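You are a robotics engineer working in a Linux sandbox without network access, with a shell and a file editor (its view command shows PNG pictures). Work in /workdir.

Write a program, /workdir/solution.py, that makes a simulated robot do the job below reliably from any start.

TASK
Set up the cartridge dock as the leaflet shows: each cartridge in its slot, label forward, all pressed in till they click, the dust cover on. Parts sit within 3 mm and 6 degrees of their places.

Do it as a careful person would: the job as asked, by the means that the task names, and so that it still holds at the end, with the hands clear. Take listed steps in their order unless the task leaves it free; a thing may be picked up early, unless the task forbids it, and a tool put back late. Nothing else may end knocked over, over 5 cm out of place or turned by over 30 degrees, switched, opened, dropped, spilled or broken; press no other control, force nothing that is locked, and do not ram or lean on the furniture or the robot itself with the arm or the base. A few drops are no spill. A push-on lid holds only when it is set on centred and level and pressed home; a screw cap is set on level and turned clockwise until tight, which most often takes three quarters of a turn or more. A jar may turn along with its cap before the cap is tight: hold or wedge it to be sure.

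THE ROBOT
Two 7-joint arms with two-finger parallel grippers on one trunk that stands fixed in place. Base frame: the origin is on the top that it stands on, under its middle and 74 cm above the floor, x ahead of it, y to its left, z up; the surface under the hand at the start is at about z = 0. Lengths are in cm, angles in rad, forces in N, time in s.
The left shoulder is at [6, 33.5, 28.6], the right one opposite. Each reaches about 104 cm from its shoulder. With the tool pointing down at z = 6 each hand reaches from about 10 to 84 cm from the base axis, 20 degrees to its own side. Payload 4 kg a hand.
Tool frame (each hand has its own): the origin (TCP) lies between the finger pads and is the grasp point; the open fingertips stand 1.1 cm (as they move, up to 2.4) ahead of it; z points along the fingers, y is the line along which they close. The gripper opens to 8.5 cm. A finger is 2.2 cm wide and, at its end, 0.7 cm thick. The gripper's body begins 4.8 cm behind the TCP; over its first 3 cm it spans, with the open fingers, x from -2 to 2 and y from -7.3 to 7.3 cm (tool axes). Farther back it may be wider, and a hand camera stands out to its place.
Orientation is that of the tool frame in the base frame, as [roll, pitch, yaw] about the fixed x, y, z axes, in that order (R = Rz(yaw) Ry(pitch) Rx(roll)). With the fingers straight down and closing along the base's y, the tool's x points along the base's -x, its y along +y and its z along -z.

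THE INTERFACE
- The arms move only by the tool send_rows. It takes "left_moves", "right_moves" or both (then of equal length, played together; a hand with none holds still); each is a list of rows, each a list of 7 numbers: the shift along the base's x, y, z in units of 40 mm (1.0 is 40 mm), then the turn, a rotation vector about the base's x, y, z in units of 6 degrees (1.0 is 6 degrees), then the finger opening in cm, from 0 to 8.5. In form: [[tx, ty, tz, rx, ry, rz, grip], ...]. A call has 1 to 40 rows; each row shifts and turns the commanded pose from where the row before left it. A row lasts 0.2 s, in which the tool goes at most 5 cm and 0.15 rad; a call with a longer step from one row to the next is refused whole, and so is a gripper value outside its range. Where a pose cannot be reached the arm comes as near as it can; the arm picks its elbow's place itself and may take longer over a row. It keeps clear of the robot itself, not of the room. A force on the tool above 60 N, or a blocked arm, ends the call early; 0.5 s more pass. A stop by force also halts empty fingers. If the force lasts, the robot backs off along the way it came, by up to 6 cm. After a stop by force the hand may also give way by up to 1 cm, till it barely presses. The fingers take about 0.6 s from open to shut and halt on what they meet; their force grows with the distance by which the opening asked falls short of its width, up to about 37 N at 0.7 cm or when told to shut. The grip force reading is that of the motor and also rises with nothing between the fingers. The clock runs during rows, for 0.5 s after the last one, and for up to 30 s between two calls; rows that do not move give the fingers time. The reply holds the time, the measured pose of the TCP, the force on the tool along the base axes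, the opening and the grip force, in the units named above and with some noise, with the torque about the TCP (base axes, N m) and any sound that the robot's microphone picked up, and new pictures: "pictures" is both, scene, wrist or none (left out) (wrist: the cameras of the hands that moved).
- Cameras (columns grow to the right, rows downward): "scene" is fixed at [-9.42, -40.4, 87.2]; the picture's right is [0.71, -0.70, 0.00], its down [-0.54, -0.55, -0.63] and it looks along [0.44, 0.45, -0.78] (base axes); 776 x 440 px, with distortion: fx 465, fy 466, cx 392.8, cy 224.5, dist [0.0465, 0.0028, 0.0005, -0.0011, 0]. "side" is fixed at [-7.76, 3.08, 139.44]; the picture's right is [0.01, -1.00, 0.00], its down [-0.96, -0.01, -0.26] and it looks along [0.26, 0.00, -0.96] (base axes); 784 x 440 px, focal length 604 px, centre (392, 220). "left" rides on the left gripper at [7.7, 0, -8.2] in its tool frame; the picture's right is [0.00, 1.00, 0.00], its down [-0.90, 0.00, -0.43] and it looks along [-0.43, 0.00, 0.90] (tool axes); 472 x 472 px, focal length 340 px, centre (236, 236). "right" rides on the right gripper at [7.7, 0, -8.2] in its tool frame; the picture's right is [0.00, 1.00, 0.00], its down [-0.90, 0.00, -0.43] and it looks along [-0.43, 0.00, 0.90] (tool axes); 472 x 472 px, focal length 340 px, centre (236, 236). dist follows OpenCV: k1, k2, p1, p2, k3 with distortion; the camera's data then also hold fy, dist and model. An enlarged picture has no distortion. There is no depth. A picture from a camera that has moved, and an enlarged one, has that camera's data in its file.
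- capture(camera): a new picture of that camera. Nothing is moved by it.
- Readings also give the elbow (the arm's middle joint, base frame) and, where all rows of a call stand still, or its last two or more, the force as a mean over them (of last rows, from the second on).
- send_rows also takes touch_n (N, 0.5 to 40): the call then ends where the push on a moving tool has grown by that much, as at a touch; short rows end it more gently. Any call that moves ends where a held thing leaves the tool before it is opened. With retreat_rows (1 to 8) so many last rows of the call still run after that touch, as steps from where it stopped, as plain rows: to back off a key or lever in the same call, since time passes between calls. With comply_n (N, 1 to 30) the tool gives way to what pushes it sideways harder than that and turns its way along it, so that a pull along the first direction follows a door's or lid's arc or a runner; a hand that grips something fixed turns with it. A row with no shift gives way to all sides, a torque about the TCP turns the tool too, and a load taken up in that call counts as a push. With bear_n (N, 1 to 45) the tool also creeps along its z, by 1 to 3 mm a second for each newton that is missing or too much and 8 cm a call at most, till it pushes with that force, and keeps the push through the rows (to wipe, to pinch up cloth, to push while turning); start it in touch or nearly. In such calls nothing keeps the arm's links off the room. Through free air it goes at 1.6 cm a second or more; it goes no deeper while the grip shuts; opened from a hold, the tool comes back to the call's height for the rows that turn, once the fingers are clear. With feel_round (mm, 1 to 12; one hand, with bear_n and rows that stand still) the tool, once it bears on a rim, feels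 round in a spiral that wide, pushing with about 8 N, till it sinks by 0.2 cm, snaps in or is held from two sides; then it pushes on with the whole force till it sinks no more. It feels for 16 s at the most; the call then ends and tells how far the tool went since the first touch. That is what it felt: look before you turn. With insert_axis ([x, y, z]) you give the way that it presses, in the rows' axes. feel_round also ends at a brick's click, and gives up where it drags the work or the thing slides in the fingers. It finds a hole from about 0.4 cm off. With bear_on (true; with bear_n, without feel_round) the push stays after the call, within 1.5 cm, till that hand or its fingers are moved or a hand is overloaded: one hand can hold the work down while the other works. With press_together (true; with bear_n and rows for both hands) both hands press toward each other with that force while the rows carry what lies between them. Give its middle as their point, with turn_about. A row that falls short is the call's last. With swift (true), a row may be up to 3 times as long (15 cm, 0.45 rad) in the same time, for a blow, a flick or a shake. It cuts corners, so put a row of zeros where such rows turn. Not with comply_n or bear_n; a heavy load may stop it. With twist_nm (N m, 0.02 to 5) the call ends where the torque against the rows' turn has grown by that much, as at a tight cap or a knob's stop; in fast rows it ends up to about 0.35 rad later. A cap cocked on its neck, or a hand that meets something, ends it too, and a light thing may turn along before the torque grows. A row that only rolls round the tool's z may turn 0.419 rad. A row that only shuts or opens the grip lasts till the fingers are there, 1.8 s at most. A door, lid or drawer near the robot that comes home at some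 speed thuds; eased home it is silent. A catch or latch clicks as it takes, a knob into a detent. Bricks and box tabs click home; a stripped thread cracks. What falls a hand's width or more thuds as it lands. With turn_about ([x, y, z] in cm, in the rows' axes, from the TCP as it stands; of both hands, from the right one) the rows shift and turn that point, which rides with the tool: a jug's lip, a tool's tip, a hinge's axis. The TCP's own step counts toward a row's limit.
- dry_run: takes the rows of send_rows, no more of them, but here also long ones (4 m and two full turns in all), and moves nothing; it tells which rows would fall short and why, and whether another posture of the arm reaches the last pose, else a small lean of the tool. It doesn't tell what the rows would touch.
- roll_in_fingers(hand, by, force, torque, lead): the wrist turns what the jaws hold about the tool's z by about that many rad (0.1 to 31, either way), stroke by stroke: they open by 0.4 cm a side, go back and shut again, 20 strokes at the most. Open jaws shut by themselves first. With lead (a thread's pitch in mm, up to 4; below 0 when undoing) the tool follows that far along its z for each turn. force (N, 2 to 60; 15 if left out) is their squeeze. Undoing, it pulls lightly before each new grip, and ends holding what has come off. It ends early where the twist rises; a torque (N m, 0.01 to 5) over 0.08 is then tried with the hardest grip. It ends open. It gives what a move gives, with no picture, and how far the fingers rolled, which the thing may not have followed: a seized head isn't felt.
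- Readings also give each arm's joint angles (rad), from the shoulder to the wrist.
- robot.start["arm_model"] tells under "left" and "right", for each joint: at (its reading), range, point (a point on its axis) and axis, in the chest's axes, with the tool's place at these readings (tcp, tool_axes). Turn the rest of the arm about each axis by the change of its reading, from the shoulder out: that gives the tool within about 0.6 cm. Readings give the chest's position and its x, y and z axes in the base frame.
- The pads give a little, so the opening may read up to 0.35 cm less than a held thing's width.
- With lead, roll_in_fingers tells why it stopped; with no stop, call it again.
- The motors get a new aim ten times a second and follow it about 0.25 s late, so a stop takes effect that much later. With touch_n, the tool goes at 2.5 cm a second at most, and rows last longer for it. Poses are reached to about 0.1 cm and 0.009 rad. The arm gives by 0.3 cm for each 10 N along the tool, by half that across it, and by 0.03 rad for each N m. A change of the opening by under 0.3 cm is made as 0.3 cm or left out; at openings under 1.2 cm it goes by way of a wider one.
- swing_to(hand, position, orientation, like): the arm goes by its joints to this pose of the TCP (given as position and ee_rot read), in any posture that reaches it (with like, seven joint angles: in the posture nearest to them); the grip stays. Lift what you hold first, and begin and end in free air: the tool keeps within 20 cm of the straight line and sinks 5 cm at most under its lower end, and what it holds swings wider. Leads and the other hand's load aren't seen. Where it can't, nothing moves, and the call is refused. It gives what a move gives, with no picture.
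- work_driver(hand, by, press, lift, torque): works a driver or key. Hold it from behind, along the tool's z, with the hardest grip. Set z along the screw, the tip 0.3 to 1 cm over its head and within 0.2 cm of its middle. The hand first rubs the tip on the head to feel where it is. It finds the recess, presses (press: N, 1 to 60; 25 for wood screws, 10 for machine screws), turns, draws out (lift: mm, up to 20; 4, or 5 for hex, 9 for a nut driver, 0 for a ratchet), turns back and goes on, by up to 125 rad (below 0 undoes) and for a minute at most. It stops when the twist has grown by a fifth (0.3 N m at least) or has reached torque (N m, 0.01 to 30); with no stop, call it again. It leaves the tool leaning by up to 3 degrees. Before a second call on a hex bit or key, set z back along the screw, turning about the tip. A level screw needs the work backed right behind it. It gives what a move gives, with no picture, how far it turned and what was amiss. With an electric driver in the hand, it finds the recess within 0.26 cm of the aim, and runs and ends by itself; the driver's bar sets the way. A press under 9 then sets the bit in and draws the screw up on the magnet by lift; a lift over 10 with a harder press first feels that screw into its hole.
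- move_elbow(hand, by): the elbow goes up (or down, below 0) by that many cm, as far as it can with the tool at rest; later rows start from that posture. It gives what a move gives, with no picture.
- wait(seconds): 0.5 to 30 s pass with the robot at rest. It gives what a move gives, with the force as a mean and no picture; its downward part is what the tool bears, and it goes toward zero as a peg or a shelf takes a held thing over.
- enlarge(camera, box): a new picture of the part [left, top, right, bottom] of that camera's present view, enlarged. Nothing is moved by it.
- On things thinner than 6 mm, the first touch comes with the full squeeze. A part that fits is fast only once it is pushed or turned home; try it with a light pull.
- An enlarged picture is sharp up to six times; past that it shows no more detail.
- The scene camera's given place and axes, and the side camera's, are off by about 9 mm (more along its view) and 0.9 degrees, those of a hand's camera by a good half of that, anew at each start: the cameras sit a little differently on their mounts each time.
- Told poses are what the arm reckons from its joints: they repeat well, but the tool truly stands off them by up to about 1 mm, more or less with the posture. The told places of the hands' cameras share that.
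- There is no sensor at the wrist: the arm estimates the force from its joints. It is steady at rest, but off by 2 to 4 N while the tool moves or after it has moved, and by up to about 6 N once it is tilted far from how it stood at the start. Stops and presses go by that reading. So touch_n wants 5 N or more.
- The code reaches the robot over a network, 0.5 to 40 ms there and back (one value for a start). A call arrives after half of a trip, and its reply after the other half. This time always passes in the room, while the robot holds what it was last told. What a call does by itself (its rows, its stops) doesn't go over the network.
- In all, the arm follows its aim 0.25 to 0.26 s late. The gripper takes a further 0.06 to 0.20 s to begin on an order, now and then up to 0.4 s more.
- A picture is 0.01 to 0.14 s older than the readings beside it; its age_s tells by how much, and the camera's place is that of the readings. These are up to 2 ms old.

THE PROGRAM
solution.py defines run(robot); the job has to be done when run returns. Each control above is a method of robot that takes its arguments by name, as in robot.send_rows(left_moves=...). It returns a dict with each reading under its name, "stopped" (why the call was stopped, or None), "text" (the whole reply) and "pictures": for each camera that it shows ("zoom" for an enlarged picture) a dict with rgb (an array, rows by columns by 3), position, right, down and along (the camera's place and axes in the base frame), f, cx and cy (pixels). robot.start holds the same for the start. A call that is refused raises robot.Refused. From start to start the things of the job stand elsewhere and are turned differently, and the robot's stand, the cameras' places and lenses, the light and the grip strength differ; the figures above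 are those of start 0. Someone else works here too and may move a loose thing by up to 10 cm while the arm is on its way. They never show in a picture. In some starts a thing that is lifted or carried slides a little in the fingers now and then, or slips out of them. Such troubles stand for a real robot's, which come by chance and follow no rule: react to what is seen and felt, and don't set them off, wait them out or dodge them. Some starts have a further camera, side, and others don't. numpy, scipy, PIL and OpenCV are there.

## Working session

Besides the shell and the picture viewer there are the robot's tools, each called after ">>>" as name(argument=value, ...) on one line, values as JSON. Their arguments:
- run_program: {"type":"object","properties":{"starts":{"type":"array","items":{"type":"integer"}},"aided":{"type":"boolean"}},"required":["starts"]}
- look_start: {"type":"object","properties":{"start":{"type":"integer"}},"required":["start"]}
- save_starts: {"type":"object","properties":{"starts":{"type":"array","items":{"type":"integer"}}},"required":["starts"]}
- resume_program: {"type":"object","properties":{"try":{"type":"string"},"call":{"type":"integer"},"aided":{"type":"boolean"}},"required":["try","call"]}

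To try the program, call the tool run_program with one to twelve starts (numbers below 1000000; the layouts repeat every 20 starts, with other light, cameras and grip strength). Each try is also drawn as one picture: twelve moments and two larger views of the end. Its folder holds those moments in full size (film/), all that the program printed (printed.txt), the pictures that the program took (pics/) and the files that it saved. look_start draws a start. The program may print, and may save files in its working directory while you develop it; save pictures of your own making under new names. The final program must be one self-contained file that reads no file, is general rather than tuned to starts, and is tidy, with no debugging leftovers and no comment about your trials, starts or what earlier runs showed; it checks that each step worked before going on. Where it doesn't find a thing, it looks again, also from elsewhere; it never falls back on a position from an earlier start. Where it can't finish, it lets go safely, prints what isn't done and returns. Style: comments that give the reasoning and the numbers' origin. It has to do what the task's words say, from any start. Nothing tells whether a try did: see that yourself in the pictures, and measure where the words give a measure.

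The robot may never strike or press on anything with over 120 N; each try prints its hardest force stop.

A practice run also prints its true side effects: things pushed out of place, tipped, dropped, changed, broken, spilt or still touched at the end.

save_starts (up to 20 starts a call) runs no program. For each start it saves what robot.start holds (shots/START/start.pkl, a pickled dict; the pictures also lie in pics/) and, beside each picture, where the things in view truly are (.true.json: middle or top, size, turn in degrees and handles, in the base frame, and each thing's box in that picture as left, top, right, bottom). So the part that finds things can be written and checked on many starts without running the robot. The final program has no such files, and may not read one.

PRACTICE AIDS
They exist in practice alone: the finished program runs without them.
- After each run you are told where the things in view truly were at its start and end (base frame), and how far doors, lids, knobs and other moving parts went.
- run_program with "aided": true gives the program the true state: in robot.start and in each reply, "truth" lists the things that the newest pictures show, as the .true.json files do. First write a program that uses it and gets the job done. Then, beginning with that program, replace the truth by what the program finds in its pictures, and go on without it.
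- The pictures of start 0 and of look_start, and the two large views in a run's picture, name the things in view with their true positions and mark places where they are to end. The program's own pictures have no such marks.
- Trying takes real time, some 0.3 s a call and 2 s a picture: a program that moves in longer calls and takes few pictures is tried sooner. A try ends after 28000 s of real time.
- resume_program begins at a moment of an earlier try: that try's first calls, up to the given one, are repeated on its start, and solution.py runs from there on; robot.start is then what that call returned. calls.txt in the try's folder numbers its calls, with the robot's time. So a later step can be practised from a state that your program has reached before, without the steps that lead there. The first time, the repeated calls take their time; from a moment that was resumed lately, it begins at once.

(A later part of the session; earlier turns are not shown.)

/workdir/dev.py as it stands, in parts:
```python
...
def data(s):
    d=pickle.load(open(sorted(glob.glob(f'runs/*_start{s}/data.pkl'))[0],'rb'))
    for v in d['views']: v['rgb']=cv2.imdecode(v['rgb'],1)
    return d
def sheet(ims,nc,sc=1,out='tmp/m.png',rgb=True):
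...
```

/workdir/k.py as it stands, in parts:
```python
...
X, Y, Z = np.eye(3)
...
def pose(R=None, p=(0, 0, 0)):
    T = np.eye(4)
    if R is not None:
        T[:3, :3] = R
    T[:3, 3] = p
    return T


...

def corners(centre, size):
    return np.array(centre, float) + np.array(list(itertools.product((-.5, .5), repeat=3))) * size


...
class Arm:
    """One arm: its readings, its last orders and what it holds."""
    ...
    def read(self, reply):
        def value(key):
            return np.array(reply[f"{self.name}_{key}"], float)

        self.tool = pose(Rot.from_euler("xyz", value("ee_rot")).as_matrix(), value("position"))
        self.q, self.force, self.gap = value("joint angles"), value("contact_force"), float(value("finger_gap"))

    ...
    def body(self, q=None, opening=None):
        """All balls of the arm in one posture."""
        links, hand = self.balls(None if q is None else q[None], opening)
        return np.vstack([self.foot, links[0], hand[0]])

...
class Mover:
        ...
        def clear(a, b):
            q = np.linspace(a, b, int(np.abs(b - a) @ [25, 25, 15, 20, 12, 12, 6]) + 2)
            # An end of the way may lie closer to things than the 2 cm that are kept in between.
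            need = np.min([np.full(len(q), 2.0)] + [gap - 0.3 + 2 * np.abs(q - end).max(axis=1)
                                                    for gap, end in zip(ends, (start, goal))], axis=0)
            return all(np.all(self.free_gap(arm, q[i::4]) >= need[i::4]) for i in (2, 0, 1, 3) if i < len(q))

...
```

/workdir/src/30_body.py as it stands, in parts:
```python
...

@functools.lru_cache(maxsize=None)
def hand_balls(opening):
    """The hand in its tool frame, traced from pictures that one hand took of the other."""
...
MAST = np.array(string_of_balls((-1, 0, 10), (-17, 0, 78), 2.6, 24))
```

View /workdir/tmp/m.png

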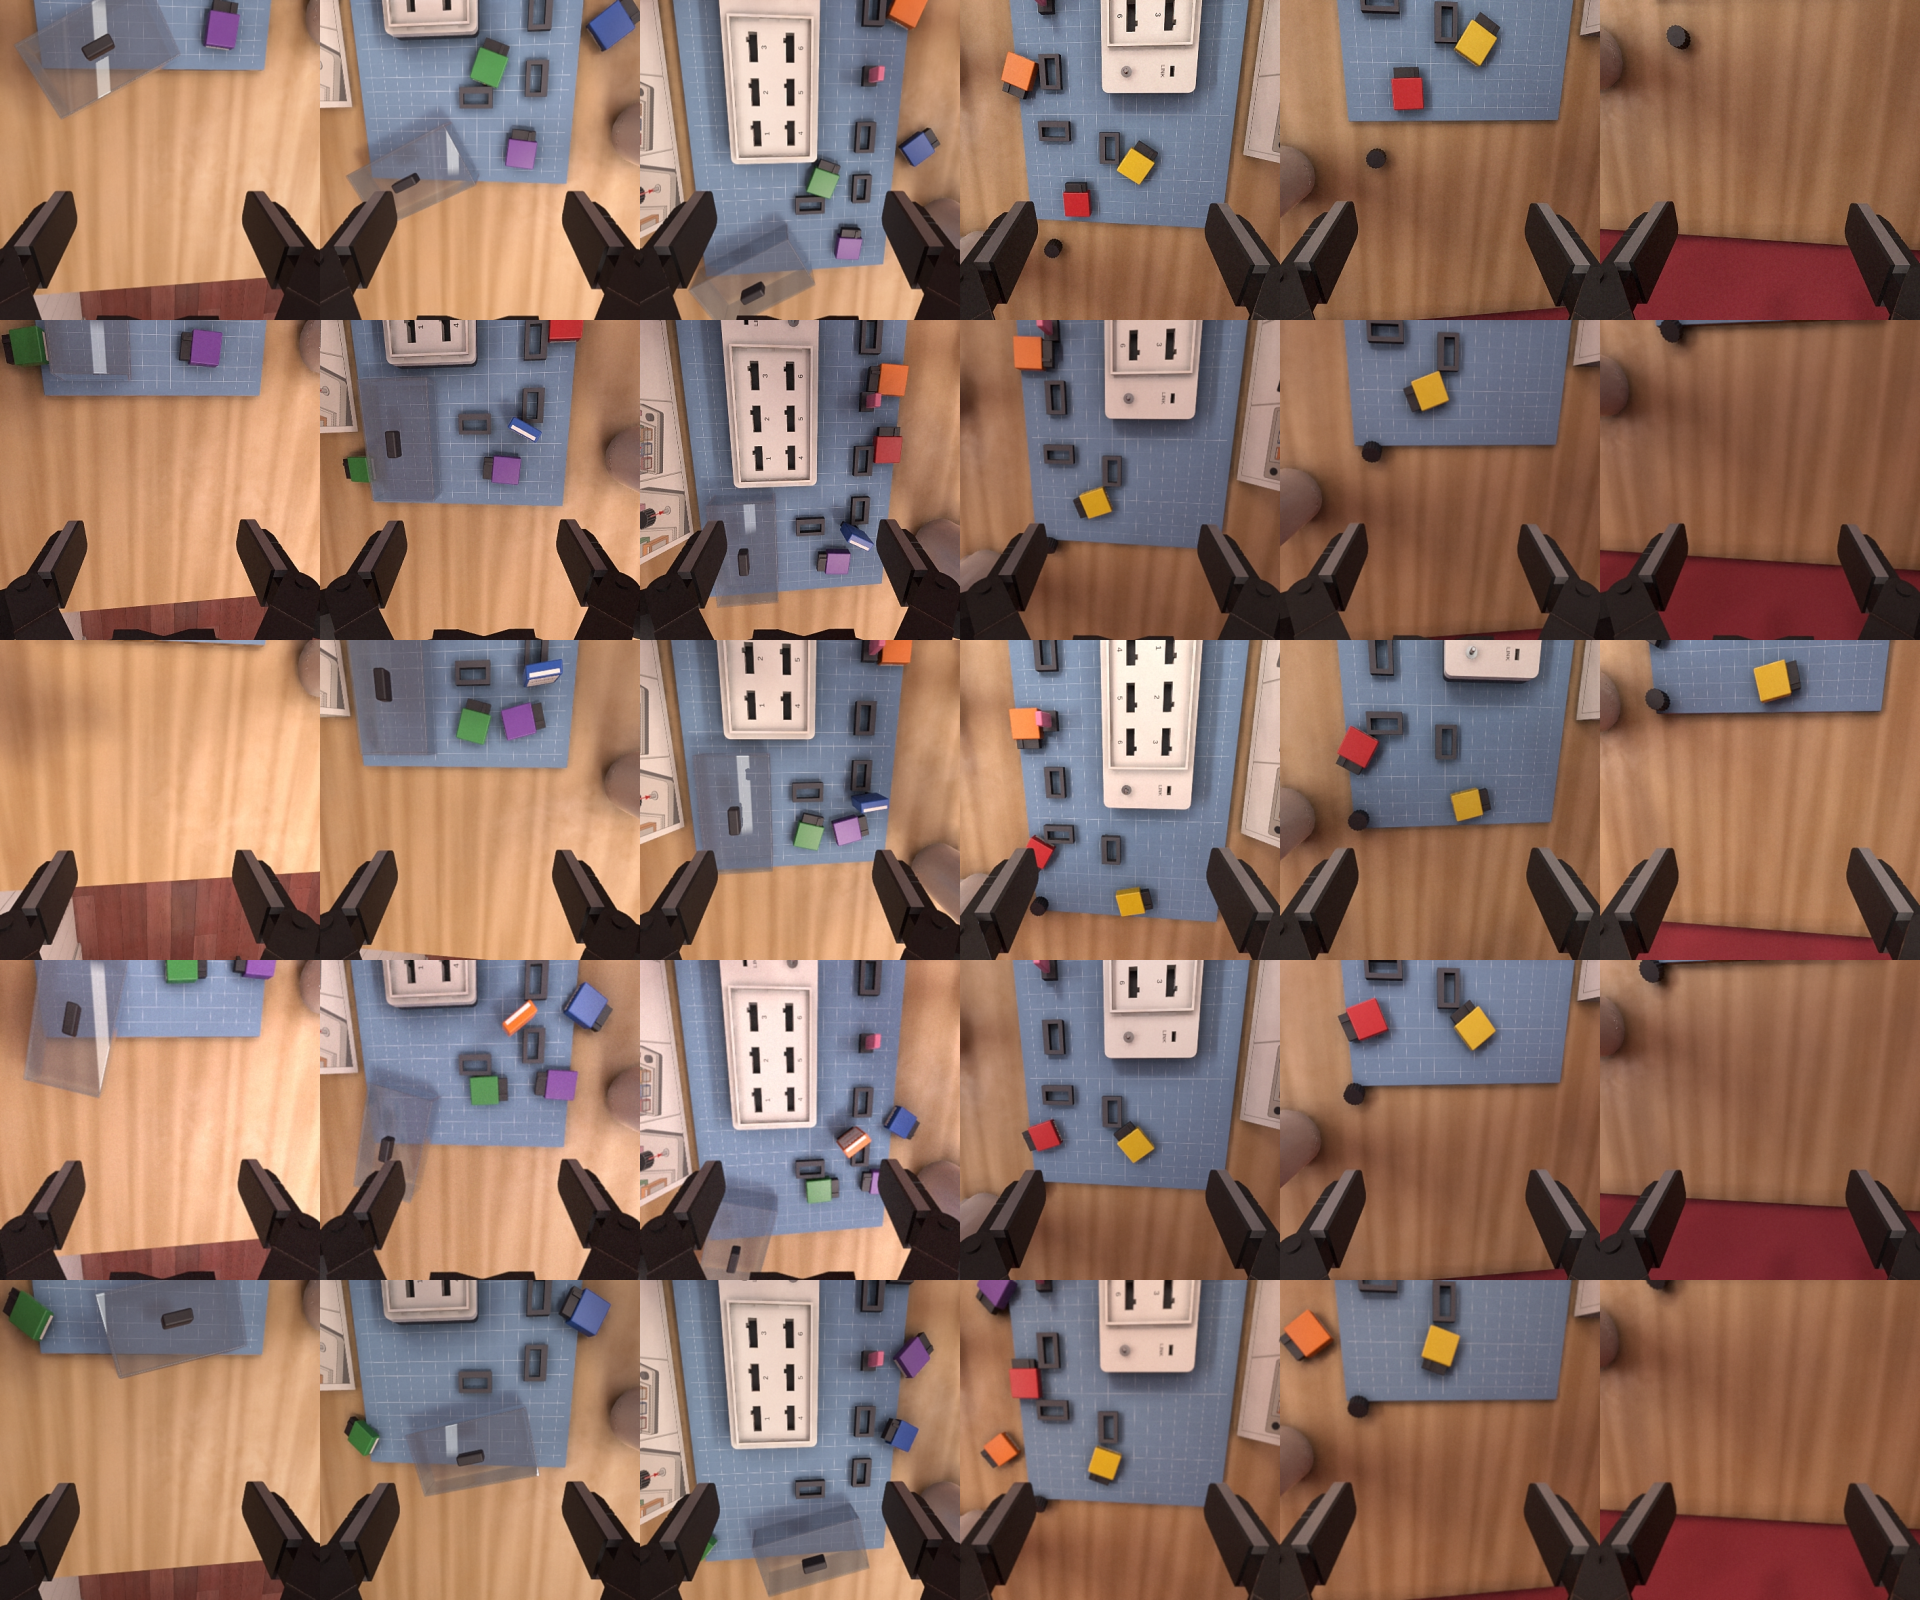

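```bash
cd /workdir && cat > c1.py <<'E'
from dev import *
import k as S
def pr(v,P):
    R=np.array([v['right'],v['down'],v['along']]).T; Y=(np.array(P)-v['position'])@R
    return Y[...,:2]/Y[...,2:]*v['f']+[v['cx']-.5,v['cy']-.5]
def col(v,P,r=2):
    u=pr(v,P).round().astype(int)
    if not(6<u[0]<465 and 6<u[1]<465) or (u[1]>265 and not 140<u[0]<330) or (u[1]>265 and v['gap'][v['hand']]<8): return None
    return np.median(v['rgb'][u[1]-r:u[1]+r+1,u[0]-r:u[0]+r+1].reshape(-1,3),0)
pts={}
for s in range(20,30):
    d=data(s); T=d['truth']; dk=np.array(T['cartridge dock']['centre']); W={}
    for v in d['views']:
        if v['name'].startswith('cal') and v['name'][-1]=='0': W[v['hand']]=np.median([col(v,dk+[x,y,1.1]) for x in(0,) for y in(-3,0,2.4,5,8)],0)
    print(s,W)
    for v in d['views']:
        P={n:np.array([*t['centre'][:2],t['foot_top_z'][1]-(.3 if t['tilt']!=90 else 0)]) for n,t in T.items() if n in 'purple yellow green red blue orange'.split() and t['tilt']>50}
        P['pink']=np.array(T['link stick']['centre'])+[0,0,1.2]; P['knob']=np.array(T['selector knob']['centre'])+[0,0,.8]; P['handle']=np.array(T['dust cover']['centre'])+[0,0,3]
        P=list(P.items())+[('board',dk+[x,y,-2.3]) for x in(9,11) for y in(-28,-20,-10,0,10)]+[('wood',np.array([x,y,0])) for x in(15,25,35,45) for y in(-45,-38,48)]
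        for n,p in P:
            c=col(v,p,1 if n=='pink' else 2)
            if c is not None: pts.setdefault(n,[]).append(np.r_[c/W[v['hand']],s])
pickle.dump(pts,open('tmp/cols.pkl','wb'))
im=np.full((900,900,3),255,'u1')
for n,c in pts.items():
    c=np.array(c)[:,:3]; mx=c.max(1); a=c[:,0]-(c[:,1]+c[:,2])/2; b=(c[:,1]-c[:,2])*.866
    h=np.degrees(np.arctan2(b,a)); sat=1-c.min(1)/mx; h=(h+60)%360-60
    f=lambda x:np.percentile(x,[1,5,50,95,99]).round(2)
    print(n,len(c),'hue',f(h).round(),'sat',f(sat),'val',f(mx))
    for hh,ss,cc in zip(h,sat,c): cv2.circle(im,(int(450+430*ss*np.cos(np.radians(hh))),int(450-430*ss*np.sin(np.radians(hh)))),3,np.clip(np.median(c,0)*220,0,255).tolist(),-1)
for r in(.25,.5,.75,1): cv2.circle(im,(450,450),int(430*r),(0,0,0),1)
sheet([im],1)
E
cat src/*.py > k.py; python c1.py
```

```text
20 {'left': array([215., 194., 183.]), 'right': array([251., 231., 218.])}
21 {'left': array([254., 231., 223.]), 'right': array([252., 231., 225.])}
22 {'left': array([208., 179., 170.]), 'right': array([218., 188., 176.])}
23 {'left': array([228., 207., 203.]), 'right': array([255., 248., 238.])}
24 {'left': array([222., 193., 182.]), 'right': array([246., 221., 208.])}
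25 {'left': array([220., 202., 193.]), 'right': array([202., 180., 170.])}
26 {'left': array([224., 201., 195.]), 'right': array([214., 188., 187.])}
27 {'left': array([254., 232., 223.]), 'right': array([234., 209., 200.])}
28 {'left': array([214., 189., 179.]), 'right': array([254., 211., 194.])}
29 {'left': array([241., 215., 202.]), 'right': array([255., 225., 205.])}
purple 33 hue [261. 263. 267. 271. 272.] sat [0.31 0.31 0.46 0.54 0.56] val [0.59 0.61 0.8  0.95 1.  ]
handle 42 hue [-58. -56. 253. 296. 298.] sat [0.04 0.05 0.08 0.11 0.21] val [0.19 0.22 0.3  0.38 0.55]
wood 253 hue [19. 21. 26. 35. 37.] sat [0.13 0.27 0.39 0.46 0.48] val [0.52 0.54 0.65 1.02 1.13]
green 29 hue [ 38. 119. 127. 134. 135.] sat [0.12 0.24 0.44 0.51 0.51] val [0.25 0.41 0.69 0.87 0.9 ]
blue 34 hue [223. 223. 225. 228. 228.] sat [0.41 0.44 0.6  0.68 0.7 ] val [0.59 0.6  0.78 0.9  1.01]
board 338 hue [-12.  83. 215. 221. 233.] sat [0.02 0.05 0.35 0.38 0.38] val [0.44 0.52 0.7  0.91 0.98]
orange 23 hue [18. 18. 22. 26. 26.] sat [0.54 0.55 0.66 0.82 0.83] val [0.75 0.83 0.94 1.14 1.15]
pink 19 hue [-34. -31. -24.   6. 173.] sat [0.31 0.33 0.44 0.52 0.54] val [0.41 0.42 0.71 0.95 0.96]
yellow 30 hue [45. 46. 49. 50. 51.] sat [0.67 0.71 0.77 0.86 0.86] val [0.76 0.78 0.9  1.01 1.05]
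knob 30 hue [-53. -49. -16. 291. 293.] sat [0.05 0.06 0.14 0.3  0.32] val [0.13 0.14 0.2  0.32 0.36]
red 25 hue [-3. -3. -2. -2. -2.] sat [0.44 0.53 0.67 0.78 0.79] val [0.68 0.71 0.83 0.93 0.96]
```

View /workdir/tmp/m.png

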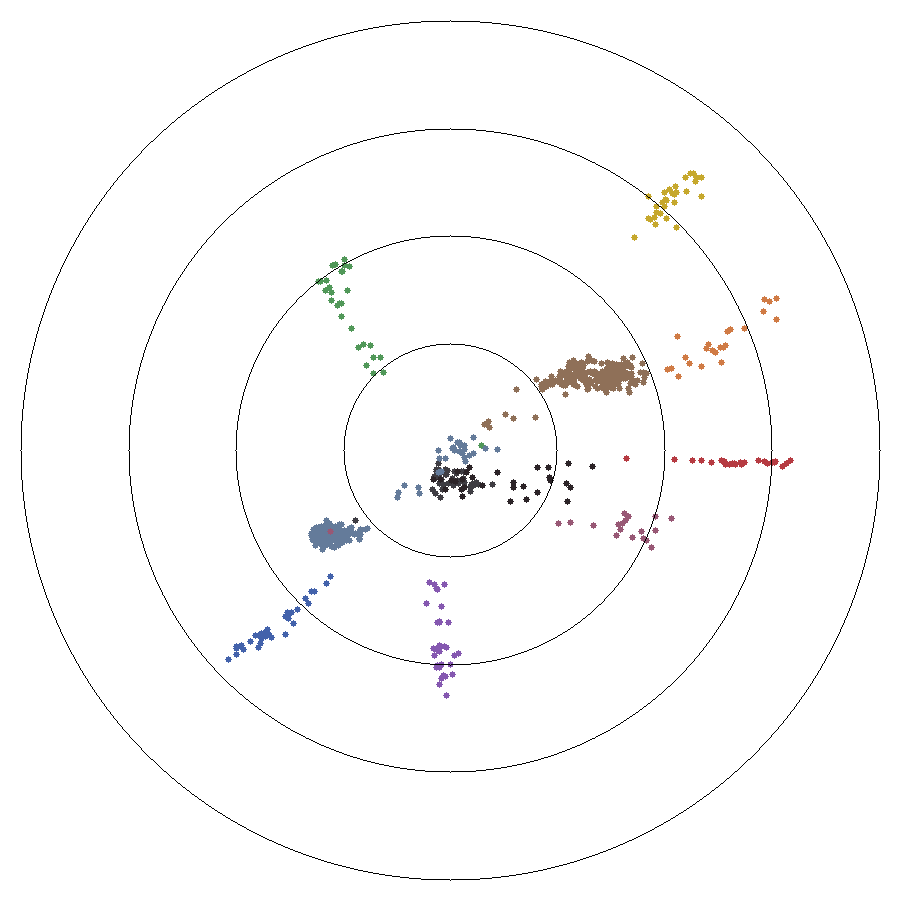

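```bash
cd /workdir && cat > src/50_views.py <<'E'

# ----------------------------------------------------------------------------- pictures
# Hue of each plastic once white is balanced, how far it may stray, and the saturations between which it
# begins to count. Blue has to beat the board (up to 0.38) and orange the wooden table (up to 0.48).
COLOURS = {"purple": (267, 22, 0.15, 0.28), "yellow": (49, 14, 0.42, 0.60), "green": (128, 40, 0.10, 0.22),
           "red": (-2, 13, 0.30, 0.48), "blue": (226, 17, 0.37, 0.50), "orange": (21, 15, 0.47, 0.60),
           "pink": (-24, 17, 0.18, 0.32)}


def ramp(value, zero, one):
    return np.clip((value - zero) / (one - zero), 0, 1)


def hidden(eye, points, boxes):
    """Which points lie behind one of the boxes, seen from the eye."""
    covered = np.zeros(points.shape[:-1], bool)
    for T, size in boxes:
        start, way = (eye - T[:3, 3]) @ T[:3, :3], (points - eye) @ T[:3, :3] + 1e-9
        middle, half = -start / way, np.asarray(size) / 2 / np.abs(way)
        enter, leave = (middle - half).max(axis=-1), (middle + half).min(axis=-1)
        covered |= (enter < leave) & (enter < 0.993) & (leave > 0)
    return covered


class View:
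    """One picture from a hand camera, with all that is needed to measure in it."""

    def __init__(self, picture, arm):
        self.arm, self.tool, self.rgb = arm, arm.tool, picture["rgb"]
        axes = np.column_stack([picture["right"], picture["down"], picture["along"]])
        self.told = pose(Rot.from_matrix(axes).as_matrix(), picture["position"])
        self.f, self.middle = picture["f"], np.array([picture["cx"], picture["cy"]]) - 0.5
        links, hand = (balls[0] for balls in arm.balls())
        self.fingers = np.split(hand[:2 * FINGER_BALLS], 2)
        self.robot = np.vstack([links, arm.foot, arm.other.body(), MAST])
        self.develop()

    def develop(self):
        """Applies the camera's calibration and blanks out the robot."""
        self.camera = self.told @ self.arm.mount
        self.eye = self.camera[:3, 3]
        self.image = cv2.GaussianBlur(self.rgb.astype(np.float32), (0, 0), 0.8) / self.arm.white.astype(np.float32)
        self.tones = {}
        self.clear = np.zeros(self.rgb.shape[:2], np.uint8)
        self.clear[3:-3, 3:-3] = 1
        for balls in [*self.robot[:, None], *(part for finger in self.fingers for part in np.split(finger, [33]))]:
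            balls = balls[self.depth(balls[:, :3]) > balls[:, 3]]
            if len(balls):
                rim = balls[:, None, :3] + (balls[:, None, 3:] + 0.08) * (circle(12) @ self.camera[:3, :2].T)
                self.blank(self.clear, rim.reshape(-1, 3))

    def blank(self, mask, points):
        cv2.fillConvexPoly(mask, cv2.convexHull(self.project(points).round().astype(np.int32)), 0)

    def depth(self, points):
        return (points - self.eye) @ self.camera[:3, 2]

    def project(self, points):
        local = (points - self.eye) @ self.camera[:3, :3]
        return (local[..., :2] / np.maximum(local[..., 2:], 0.5) * self.f + self.middle).astype(np.float32)

    def rays(self, pixels):
        return np.concatenate([(pixels - self.middle) / self.f, np.ones(pixels.shape[:-1] + (1,))], axis=-1)

    @staticmethod
    def sample(image, pixels):
        values = cv2.remap(image, pixels.reshape(-1, pixels.shape[-2], 2), None, cv2.INTER_LINEAR)
        return values.reshape(pixels.shape[:-1] + image.shape[2:])

    def sees(self, points):
        return self.sample(self.clear, self.project(points)) > 0

    def tone(self, name):
        """A map, from 0 to 1, of how much each pixel looks like this material."""
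        if name not in self.tones:
            self.tones[name] = self.classify(name).astype(np.float32)
        return self.tones[name]

    def classify(self, name):
        r, g, b = cv2.split(self.image)
        if name == "value":
            return np.maximum(np.maximum(r, g), b)
        if name == "least":
            return np.minimum(np.minimum(r, g), b)
        if name == "hue":
            return np.degrees(np.arctan2(0.866 * (g - b), r - (g + b) / 2))
        if name == "saturation":    # the 0.03 keeps the grain of black things from passing for colour
            return (self.tone("value") - self.tone("least")) / (self.tone("value") + 0.03)
        if name == "shade":         # brightness against the surroundings, over 5 cm at the table's distance
            size = int(5 * self.f / max(self.eye[2] - 2, 12)) | 1
            return self.tone("value") / (cv2.morphologyEx(self.tone("value"), cv2.MORPH_CLOSE, np.ones((size, size))) + 1e-3)
        saturation = self.tone("saturation")
        if name in COLOURS or name == "board":
            hue, spread, low, high = COLOURS.get(name, (216, 25, 0.08, 0.22))
            return ramp(np.abs((self.tone("hue") - hue + 180) % 360 - 180), spread, spread * 0.6) * ramp(saturation, low, high)
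        grey = ramp(saturation, 0.30, 0.16)
        if name == "black":         # a shadow is as dark as glossy black plastic, but it keeps its colour
            return np.maximum(ramp(self.tone("shade"), 0.85, 0.62) * grey,
                              ramp(self.tone("shade"), 0.52, 0.34) * ramp(saturation, 0.55, 0.4))
        if name == "hole":
            return ramp(self.tone("shade"), 0.9, 0.6)
        if name == "pale":
            return grey * ramp(self.tone("value"), 0.25, 0.42)
        return grey * ramp(self.tone("least"), 0.40, 0.62)      # white
E
python - <<'E'
s=open('/workdir/src/10_geom.py').read()
s=s.replace('''def corners(centre, size):''','''def circle(count):
    angles = np.arange(count) * 2 * np.pi / count
    return np.column_stack([np.cos(angles), np.sin(angles)])


def corners(centre, size):''')
open('/workdir/src/10_geom.py','w').write(s)
s=open('/workdir/src/30_body.py').read()
s=s.replace('''@functools.lru_cache''','''FINGER_BALLS = 45      # each finger's share of hand_balls: 29 for its blade, then 16 for its links


@functools.lru_cache''')
open('/workdir/src/30_body.py','w').write(s)
s=open('/workdir/src/50_views.py').read().replace('[33]','[29]')
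open('/workdir/src/50_views.py','w').write(s)
E
cat >> dev.py <<'E'
def views(s,S,d=None):
    d=d or data(s); arms={n:S.Arm(n,d['start']) for n in('left','right')}; arms['left'].other,arms['right'].other=arms['right'],arms['left']
    V={}
    for a in arms.values(): a.white=np.array([228.,203,193])
    for v in d['views']:
        for n,a in arms.items(): a.q,a.tool,a.gap=v['q'][n],v['T'][n],v['gap'][n]
        V[v['name']]=S.View(v,arms[v['hand']]); V[v['name']].name=v['name']
    return V,arms,d['truth']
E
cat src/*.py > k.py; python - <<'E'
from dev import *
import k as S
print(S.hand_balls(8.5).shape)
ims=[]
for s,n in ((20,'survey_left2'),(22,'survey_right2'),(27,'survey_left1'),(29,'low_selector knob')):
    V,arms,T=views(s,S); v=V[n]
    cols=dict(purple=(.6,.2,1),yellow=(1,1,0),green=(0,1,0),red=(1,0,0),blue=(0,.3,1),orange=(1,.5,0),pink=(1,.5,.8))
    ims+=[v.image*.8*(.6+.4*v.clear[...,None])+(1-v.clear[...,None])*[0,.15,0],sum(v.tone(c)[...,None]*k for c,k in cols.items()),v.tone('black'),np.dstack([v.tone('white'),v.tone('pale'),v.tone('board')])]
sheet(ims,4,.9)
E
```

```text
(105, 4)
```

View /workdir/tmp/m.png

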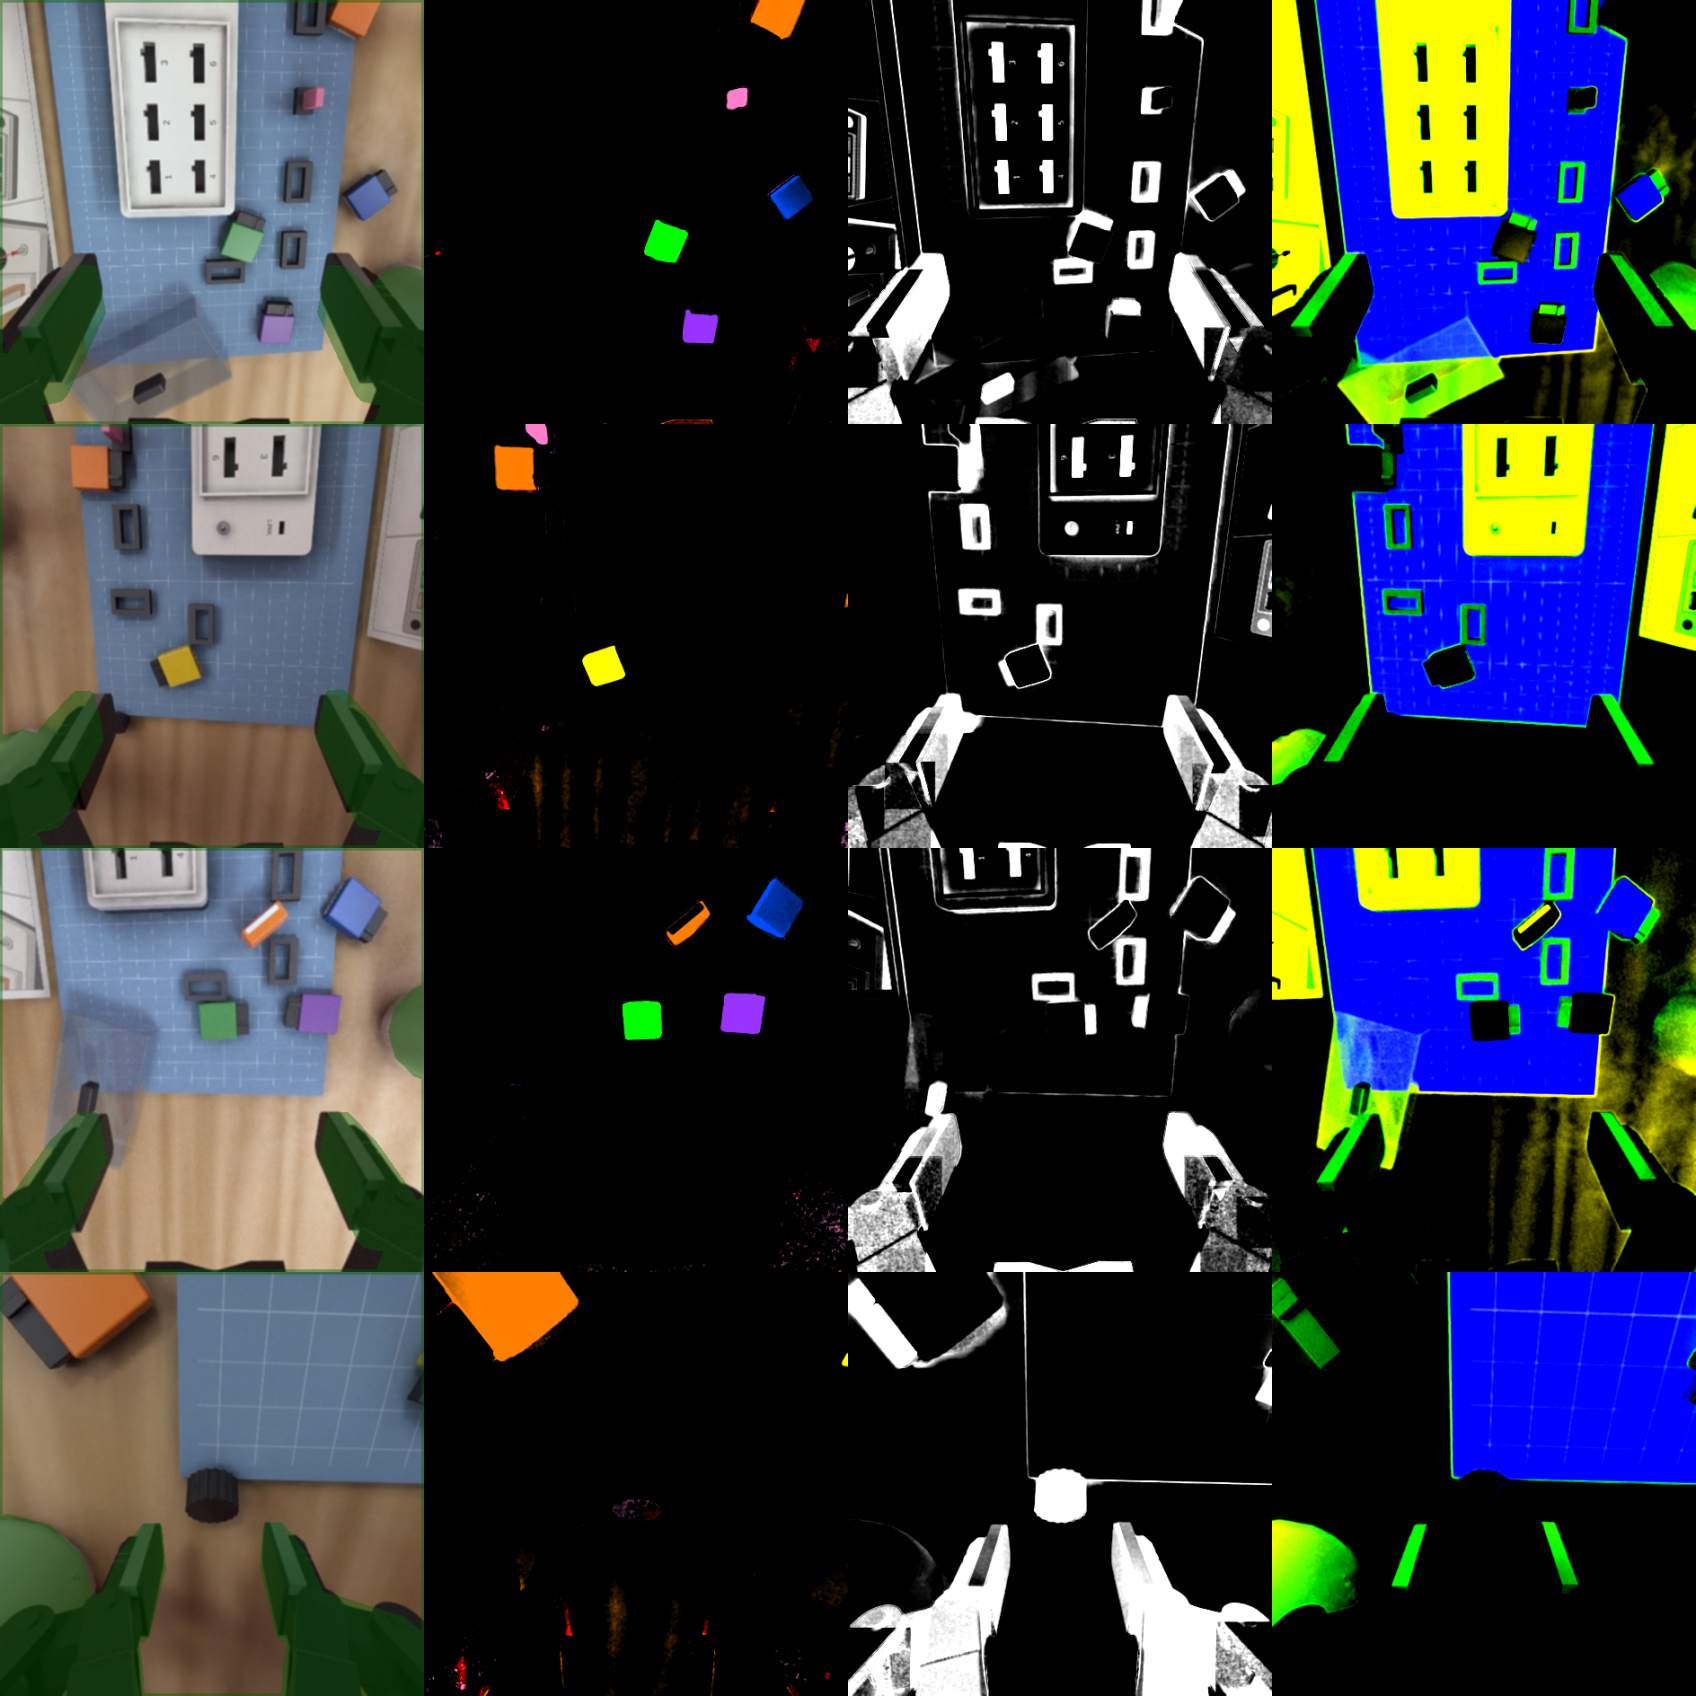

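```bash
cd /workdir && ls runs/00[2-6]_start0/*.png | xargs -n1 basename | tr '\n' ' '; python - <<'E'
from dev import *
ims=[]
for s in (20,21,23,27,29,22):
    V={v['name']:v for v in data(s)['views']}
    ims+=[V[n]['rgb'] for n in ['low_dust cover']]
for s in (20,23):
    V={v['name']:v for v in data(s)['views']}
    ims+=[V[n]['rgb'] for n in ['hover_dust cover']]
for s in (21,22,24,26,27,28):
    d=data(s)
    for v in d['views']:
        n=v['name'].split('_')[1]
        if v['name'].startswith('low') and n in d['truth'] and d['truth'][n]['tilt']==0 and len(n)<8: ims.append(v['rgb'])
V={v['name']:v for v in data(29)['views']}
ims+=[V['cal_left1']['rgb'],V['cal_right2']['rgb'],V['cal_right0']['rgb']]
sheet(ims[:12],4,1)
E
```

```text
blue.png bluez.png cover.png coverz.png dock.png dock0.png dock1.png film.png green.png greenz.png knobz.png leaf.png leaf0.png leaf1.png leaf2.png leaf3.png stick.png stickz.png calA_left0.png calA_left1.png calA_left2.png calA_left3.png calA_left4.png calA_left5.png calA_left6.png calA_right0.png calA_right1.png calA_right2.png calA_right3.png calA_right4.png calA_right5.png calA_right6.png calB_left0.png calB_left1.png calB_left2.png calB_left3.png calB_left4.png calB_left5.png calB_left6.png cal_left0.png cal_left1.png cal_left2.png cal_left3.png cal_left4.png cal_left5.png cal_left6.png cal_right0.png cal_right1.png cal_right2.png cal_right3.png cal_right4.png cal_right5.png cal_right6.png film.png knobheld.png link0.png link1.png link3.png link5.png shaft0.png shaft1.png shaft3.png shaft5.png under.png underz.png underz2.png film.png g0.png g1.6.png g2.8.png g4.2.png g6.png g8.5.png own0.png own1.6.png own2.8.png own4.2.png own6.png own8.5.png side.png side2.png side3.png film.png restL.png restR.png yellow_A.png film.png restL.png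 restR.png 
```

View /workdir/tmp/m.png

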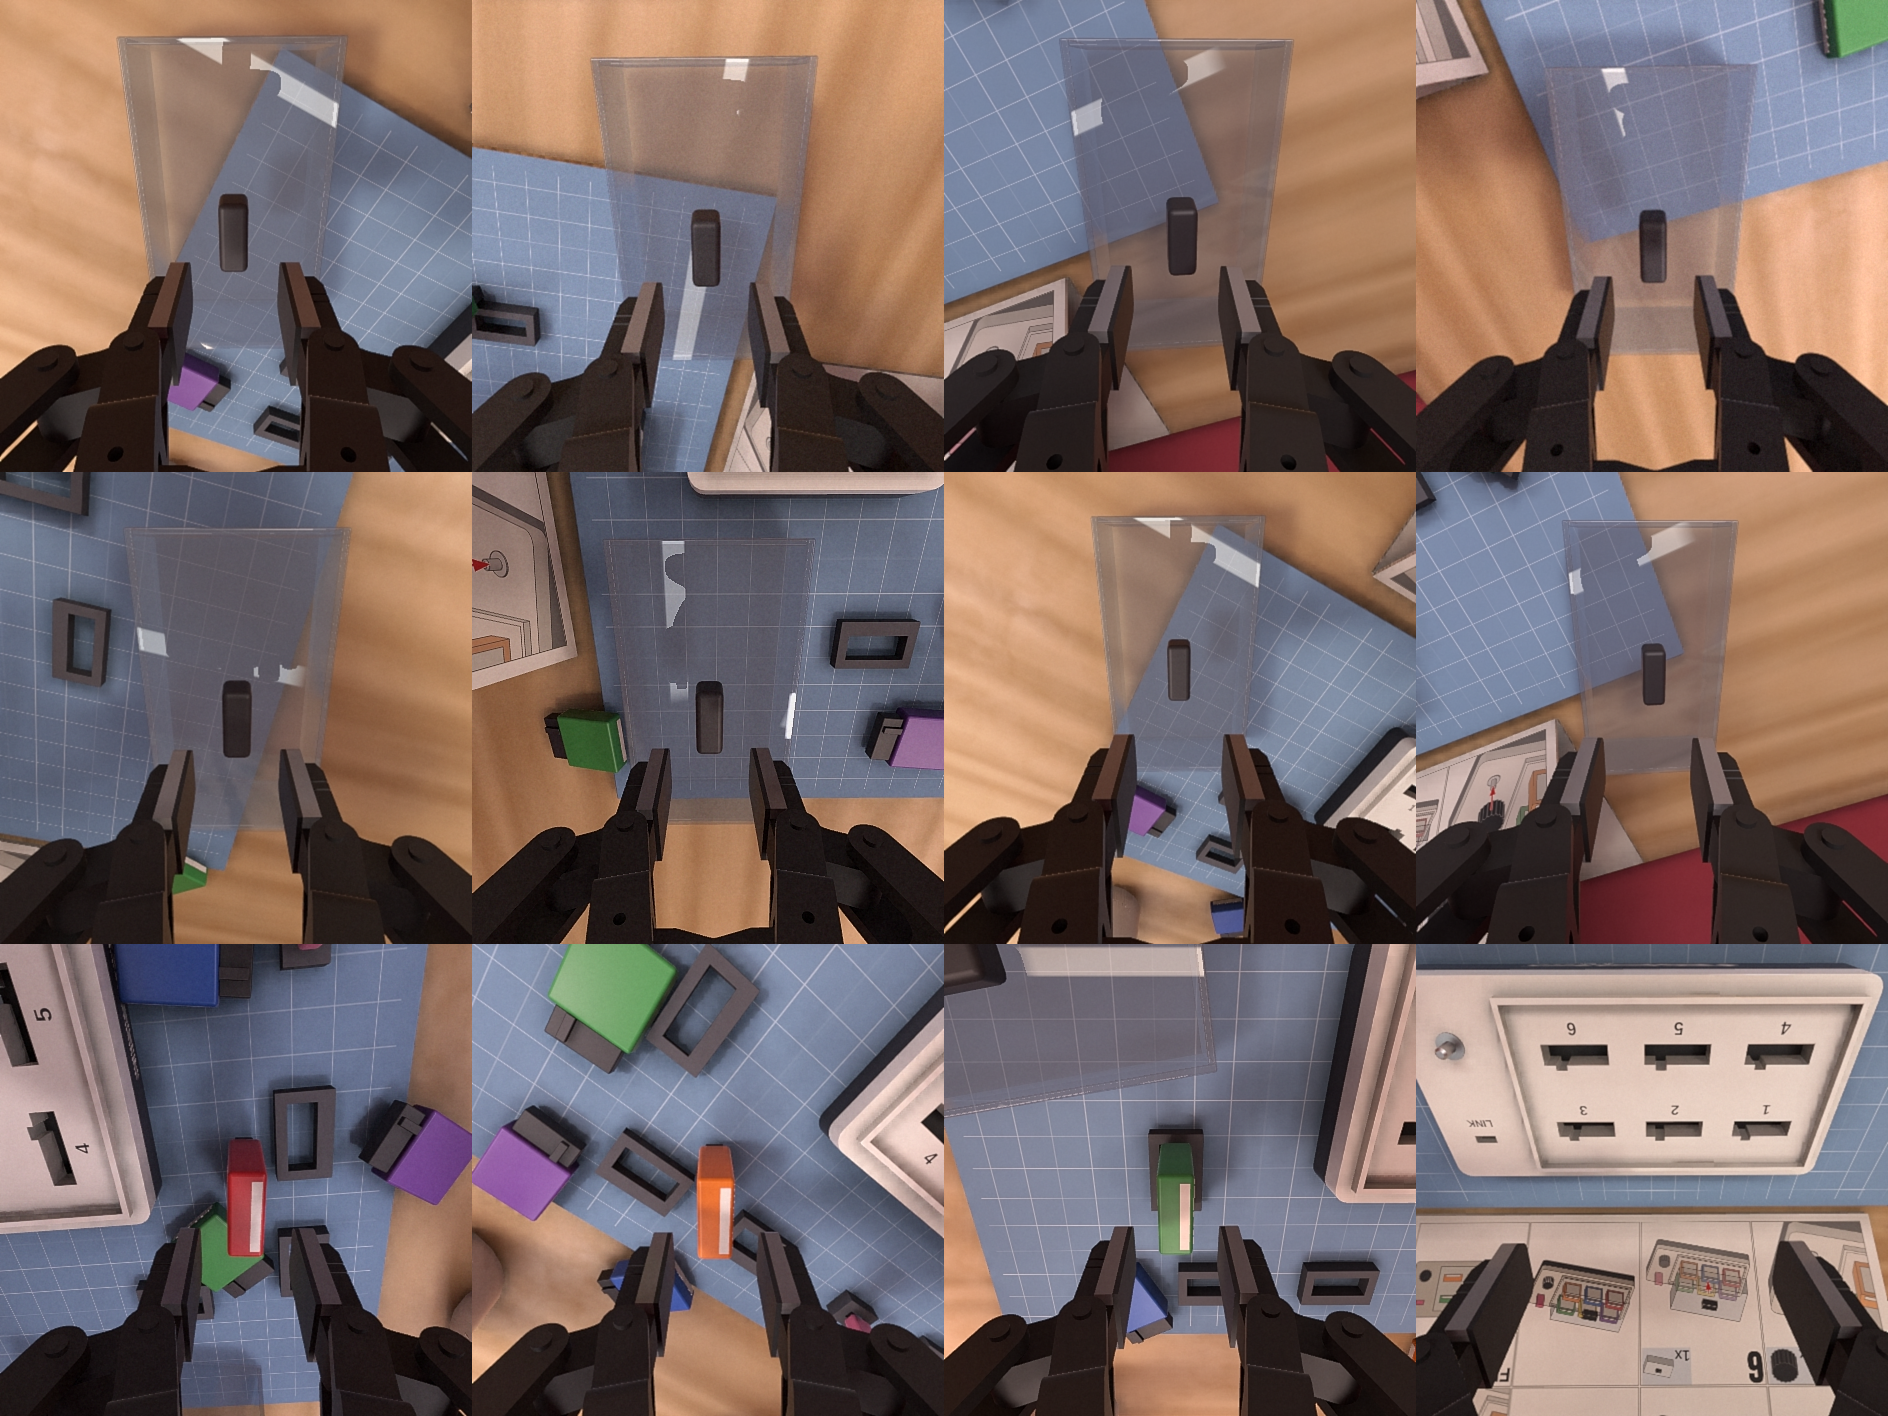

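```bash
cd /workdir && python - <<'E'
from dev import *
for s in range(20,30):
    d=data(s); dk=np.array(d['truth']['cartridge dock']['centre'])
    for h in('left','right'):
        px=np.vstack([v['rgb'][:280:4,::4].reshape(-1,3) for v in d['views'] if v['hand']==h and v['name'].startswith('survey')]).astype(float)
        o=np.argsort((px[:,2]+1)/(px[:,0]+1)); n=len(o); b=np.median(px[o[int(.86*n):int(.97*n)]],0)
        W=[]
        for v in d['views']:
            if v['hand']==h and v['name'].startswith(('cal','survey')):
                R=np.array([v['right'],v['down'],v['along']]).T
                for y in(-3,0,2.4,5,8):
                    Y=(dk+[0,y,1.1]-v['position'])@R; u=(Y[:2]/Y[2]*v['f']+236).astype(int)
                    if 5<u[0]<465 and 5<u[1]<280: W.append(v['rgb'][u[1]-2:u[1]+3,u[0]-2:u[0]+3].mean((0,1)))
        W=np.array(W); w=np.median(W,0); t=b/w
        print(s,h,b,w.round(),(t/t[2]).round(3),t[2].round(2),end=' | ' if h=='left' else '\n')
E
```

```text
20 left [123. 137. 160.] [222. 200. 188.] [0.651 0.806 1.   ] 0.85 | 20 right [113. 125. 147.] [229. 211. 199.] [0.669 0.803 1.   ] 0.74
21 left [118. 132. 159.] [232. 209. 201.] [0.642 0.799 1.   ] 0.79 | 21 right [111. 126. 153.] [253. 233. 227.] [0.65 0.8  1.  ] 0.68
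22 left [109. 118. 140.] [217. 186. 176.] [0.632 0.8   1.   ] 0.79 | 22 right [101. 107. 128.] [215. 184. 173.] [0.636 0.786 1.   ] 0.74
23 left [121. 136. 165.] [229. 209. 204.] [0.654 0.804 1.   ] 0.81 | 23 right [118. 131. 158.] [254. 243. 233.] [0.685 0.796 1.   ] 0.68
24 left [111. 121. 142.] [253. 222. 206.] [0.637 0.792 1.   ] 0.69 | 24 right [109. 120. 144.] [242. 216. 202.] [0.633 0.779 1.   ] 0.71
25 left [101. 116. 140.] [211. 194. 186.] [0.634 0.794 1.   ] 0.75 | 25 right [ 89.  98. 119.] [197. 174. 165.] [0.627 0.782 1.   ] 0.72
26 left [102. 117. 142.] [203. 184. 178.] [0.63  0.799 1.   ] 0.8 | 26 right [101. 111. 140.] [215. 190. 189.] [0.632 0.787 1.   ] 0.74
27 left [124. 136. 165.] [254. 234. 226.] [0.669 0.797 1.   ] 0.73 | 27 right [113. 123. 147.] [236. 211. 202.] [0.657 0.799 1.   ] 0.73
28 left [ 98. 110. 131.] [206. 182. 171.] [0.619 0.79  1.   ] 0.77 | 28 right [121. 125. 144.] [252. 208. 191.] [0.636 0.797 1.   ] 0.76
29 left [106. 117. 138.] [231. 207. 194.] [0.643 0.793 1.   ] 0.71 | 29 right [111. 116. 134.] [251. 217. 198.] [0.653 0.791 1.   ] 0.68
```

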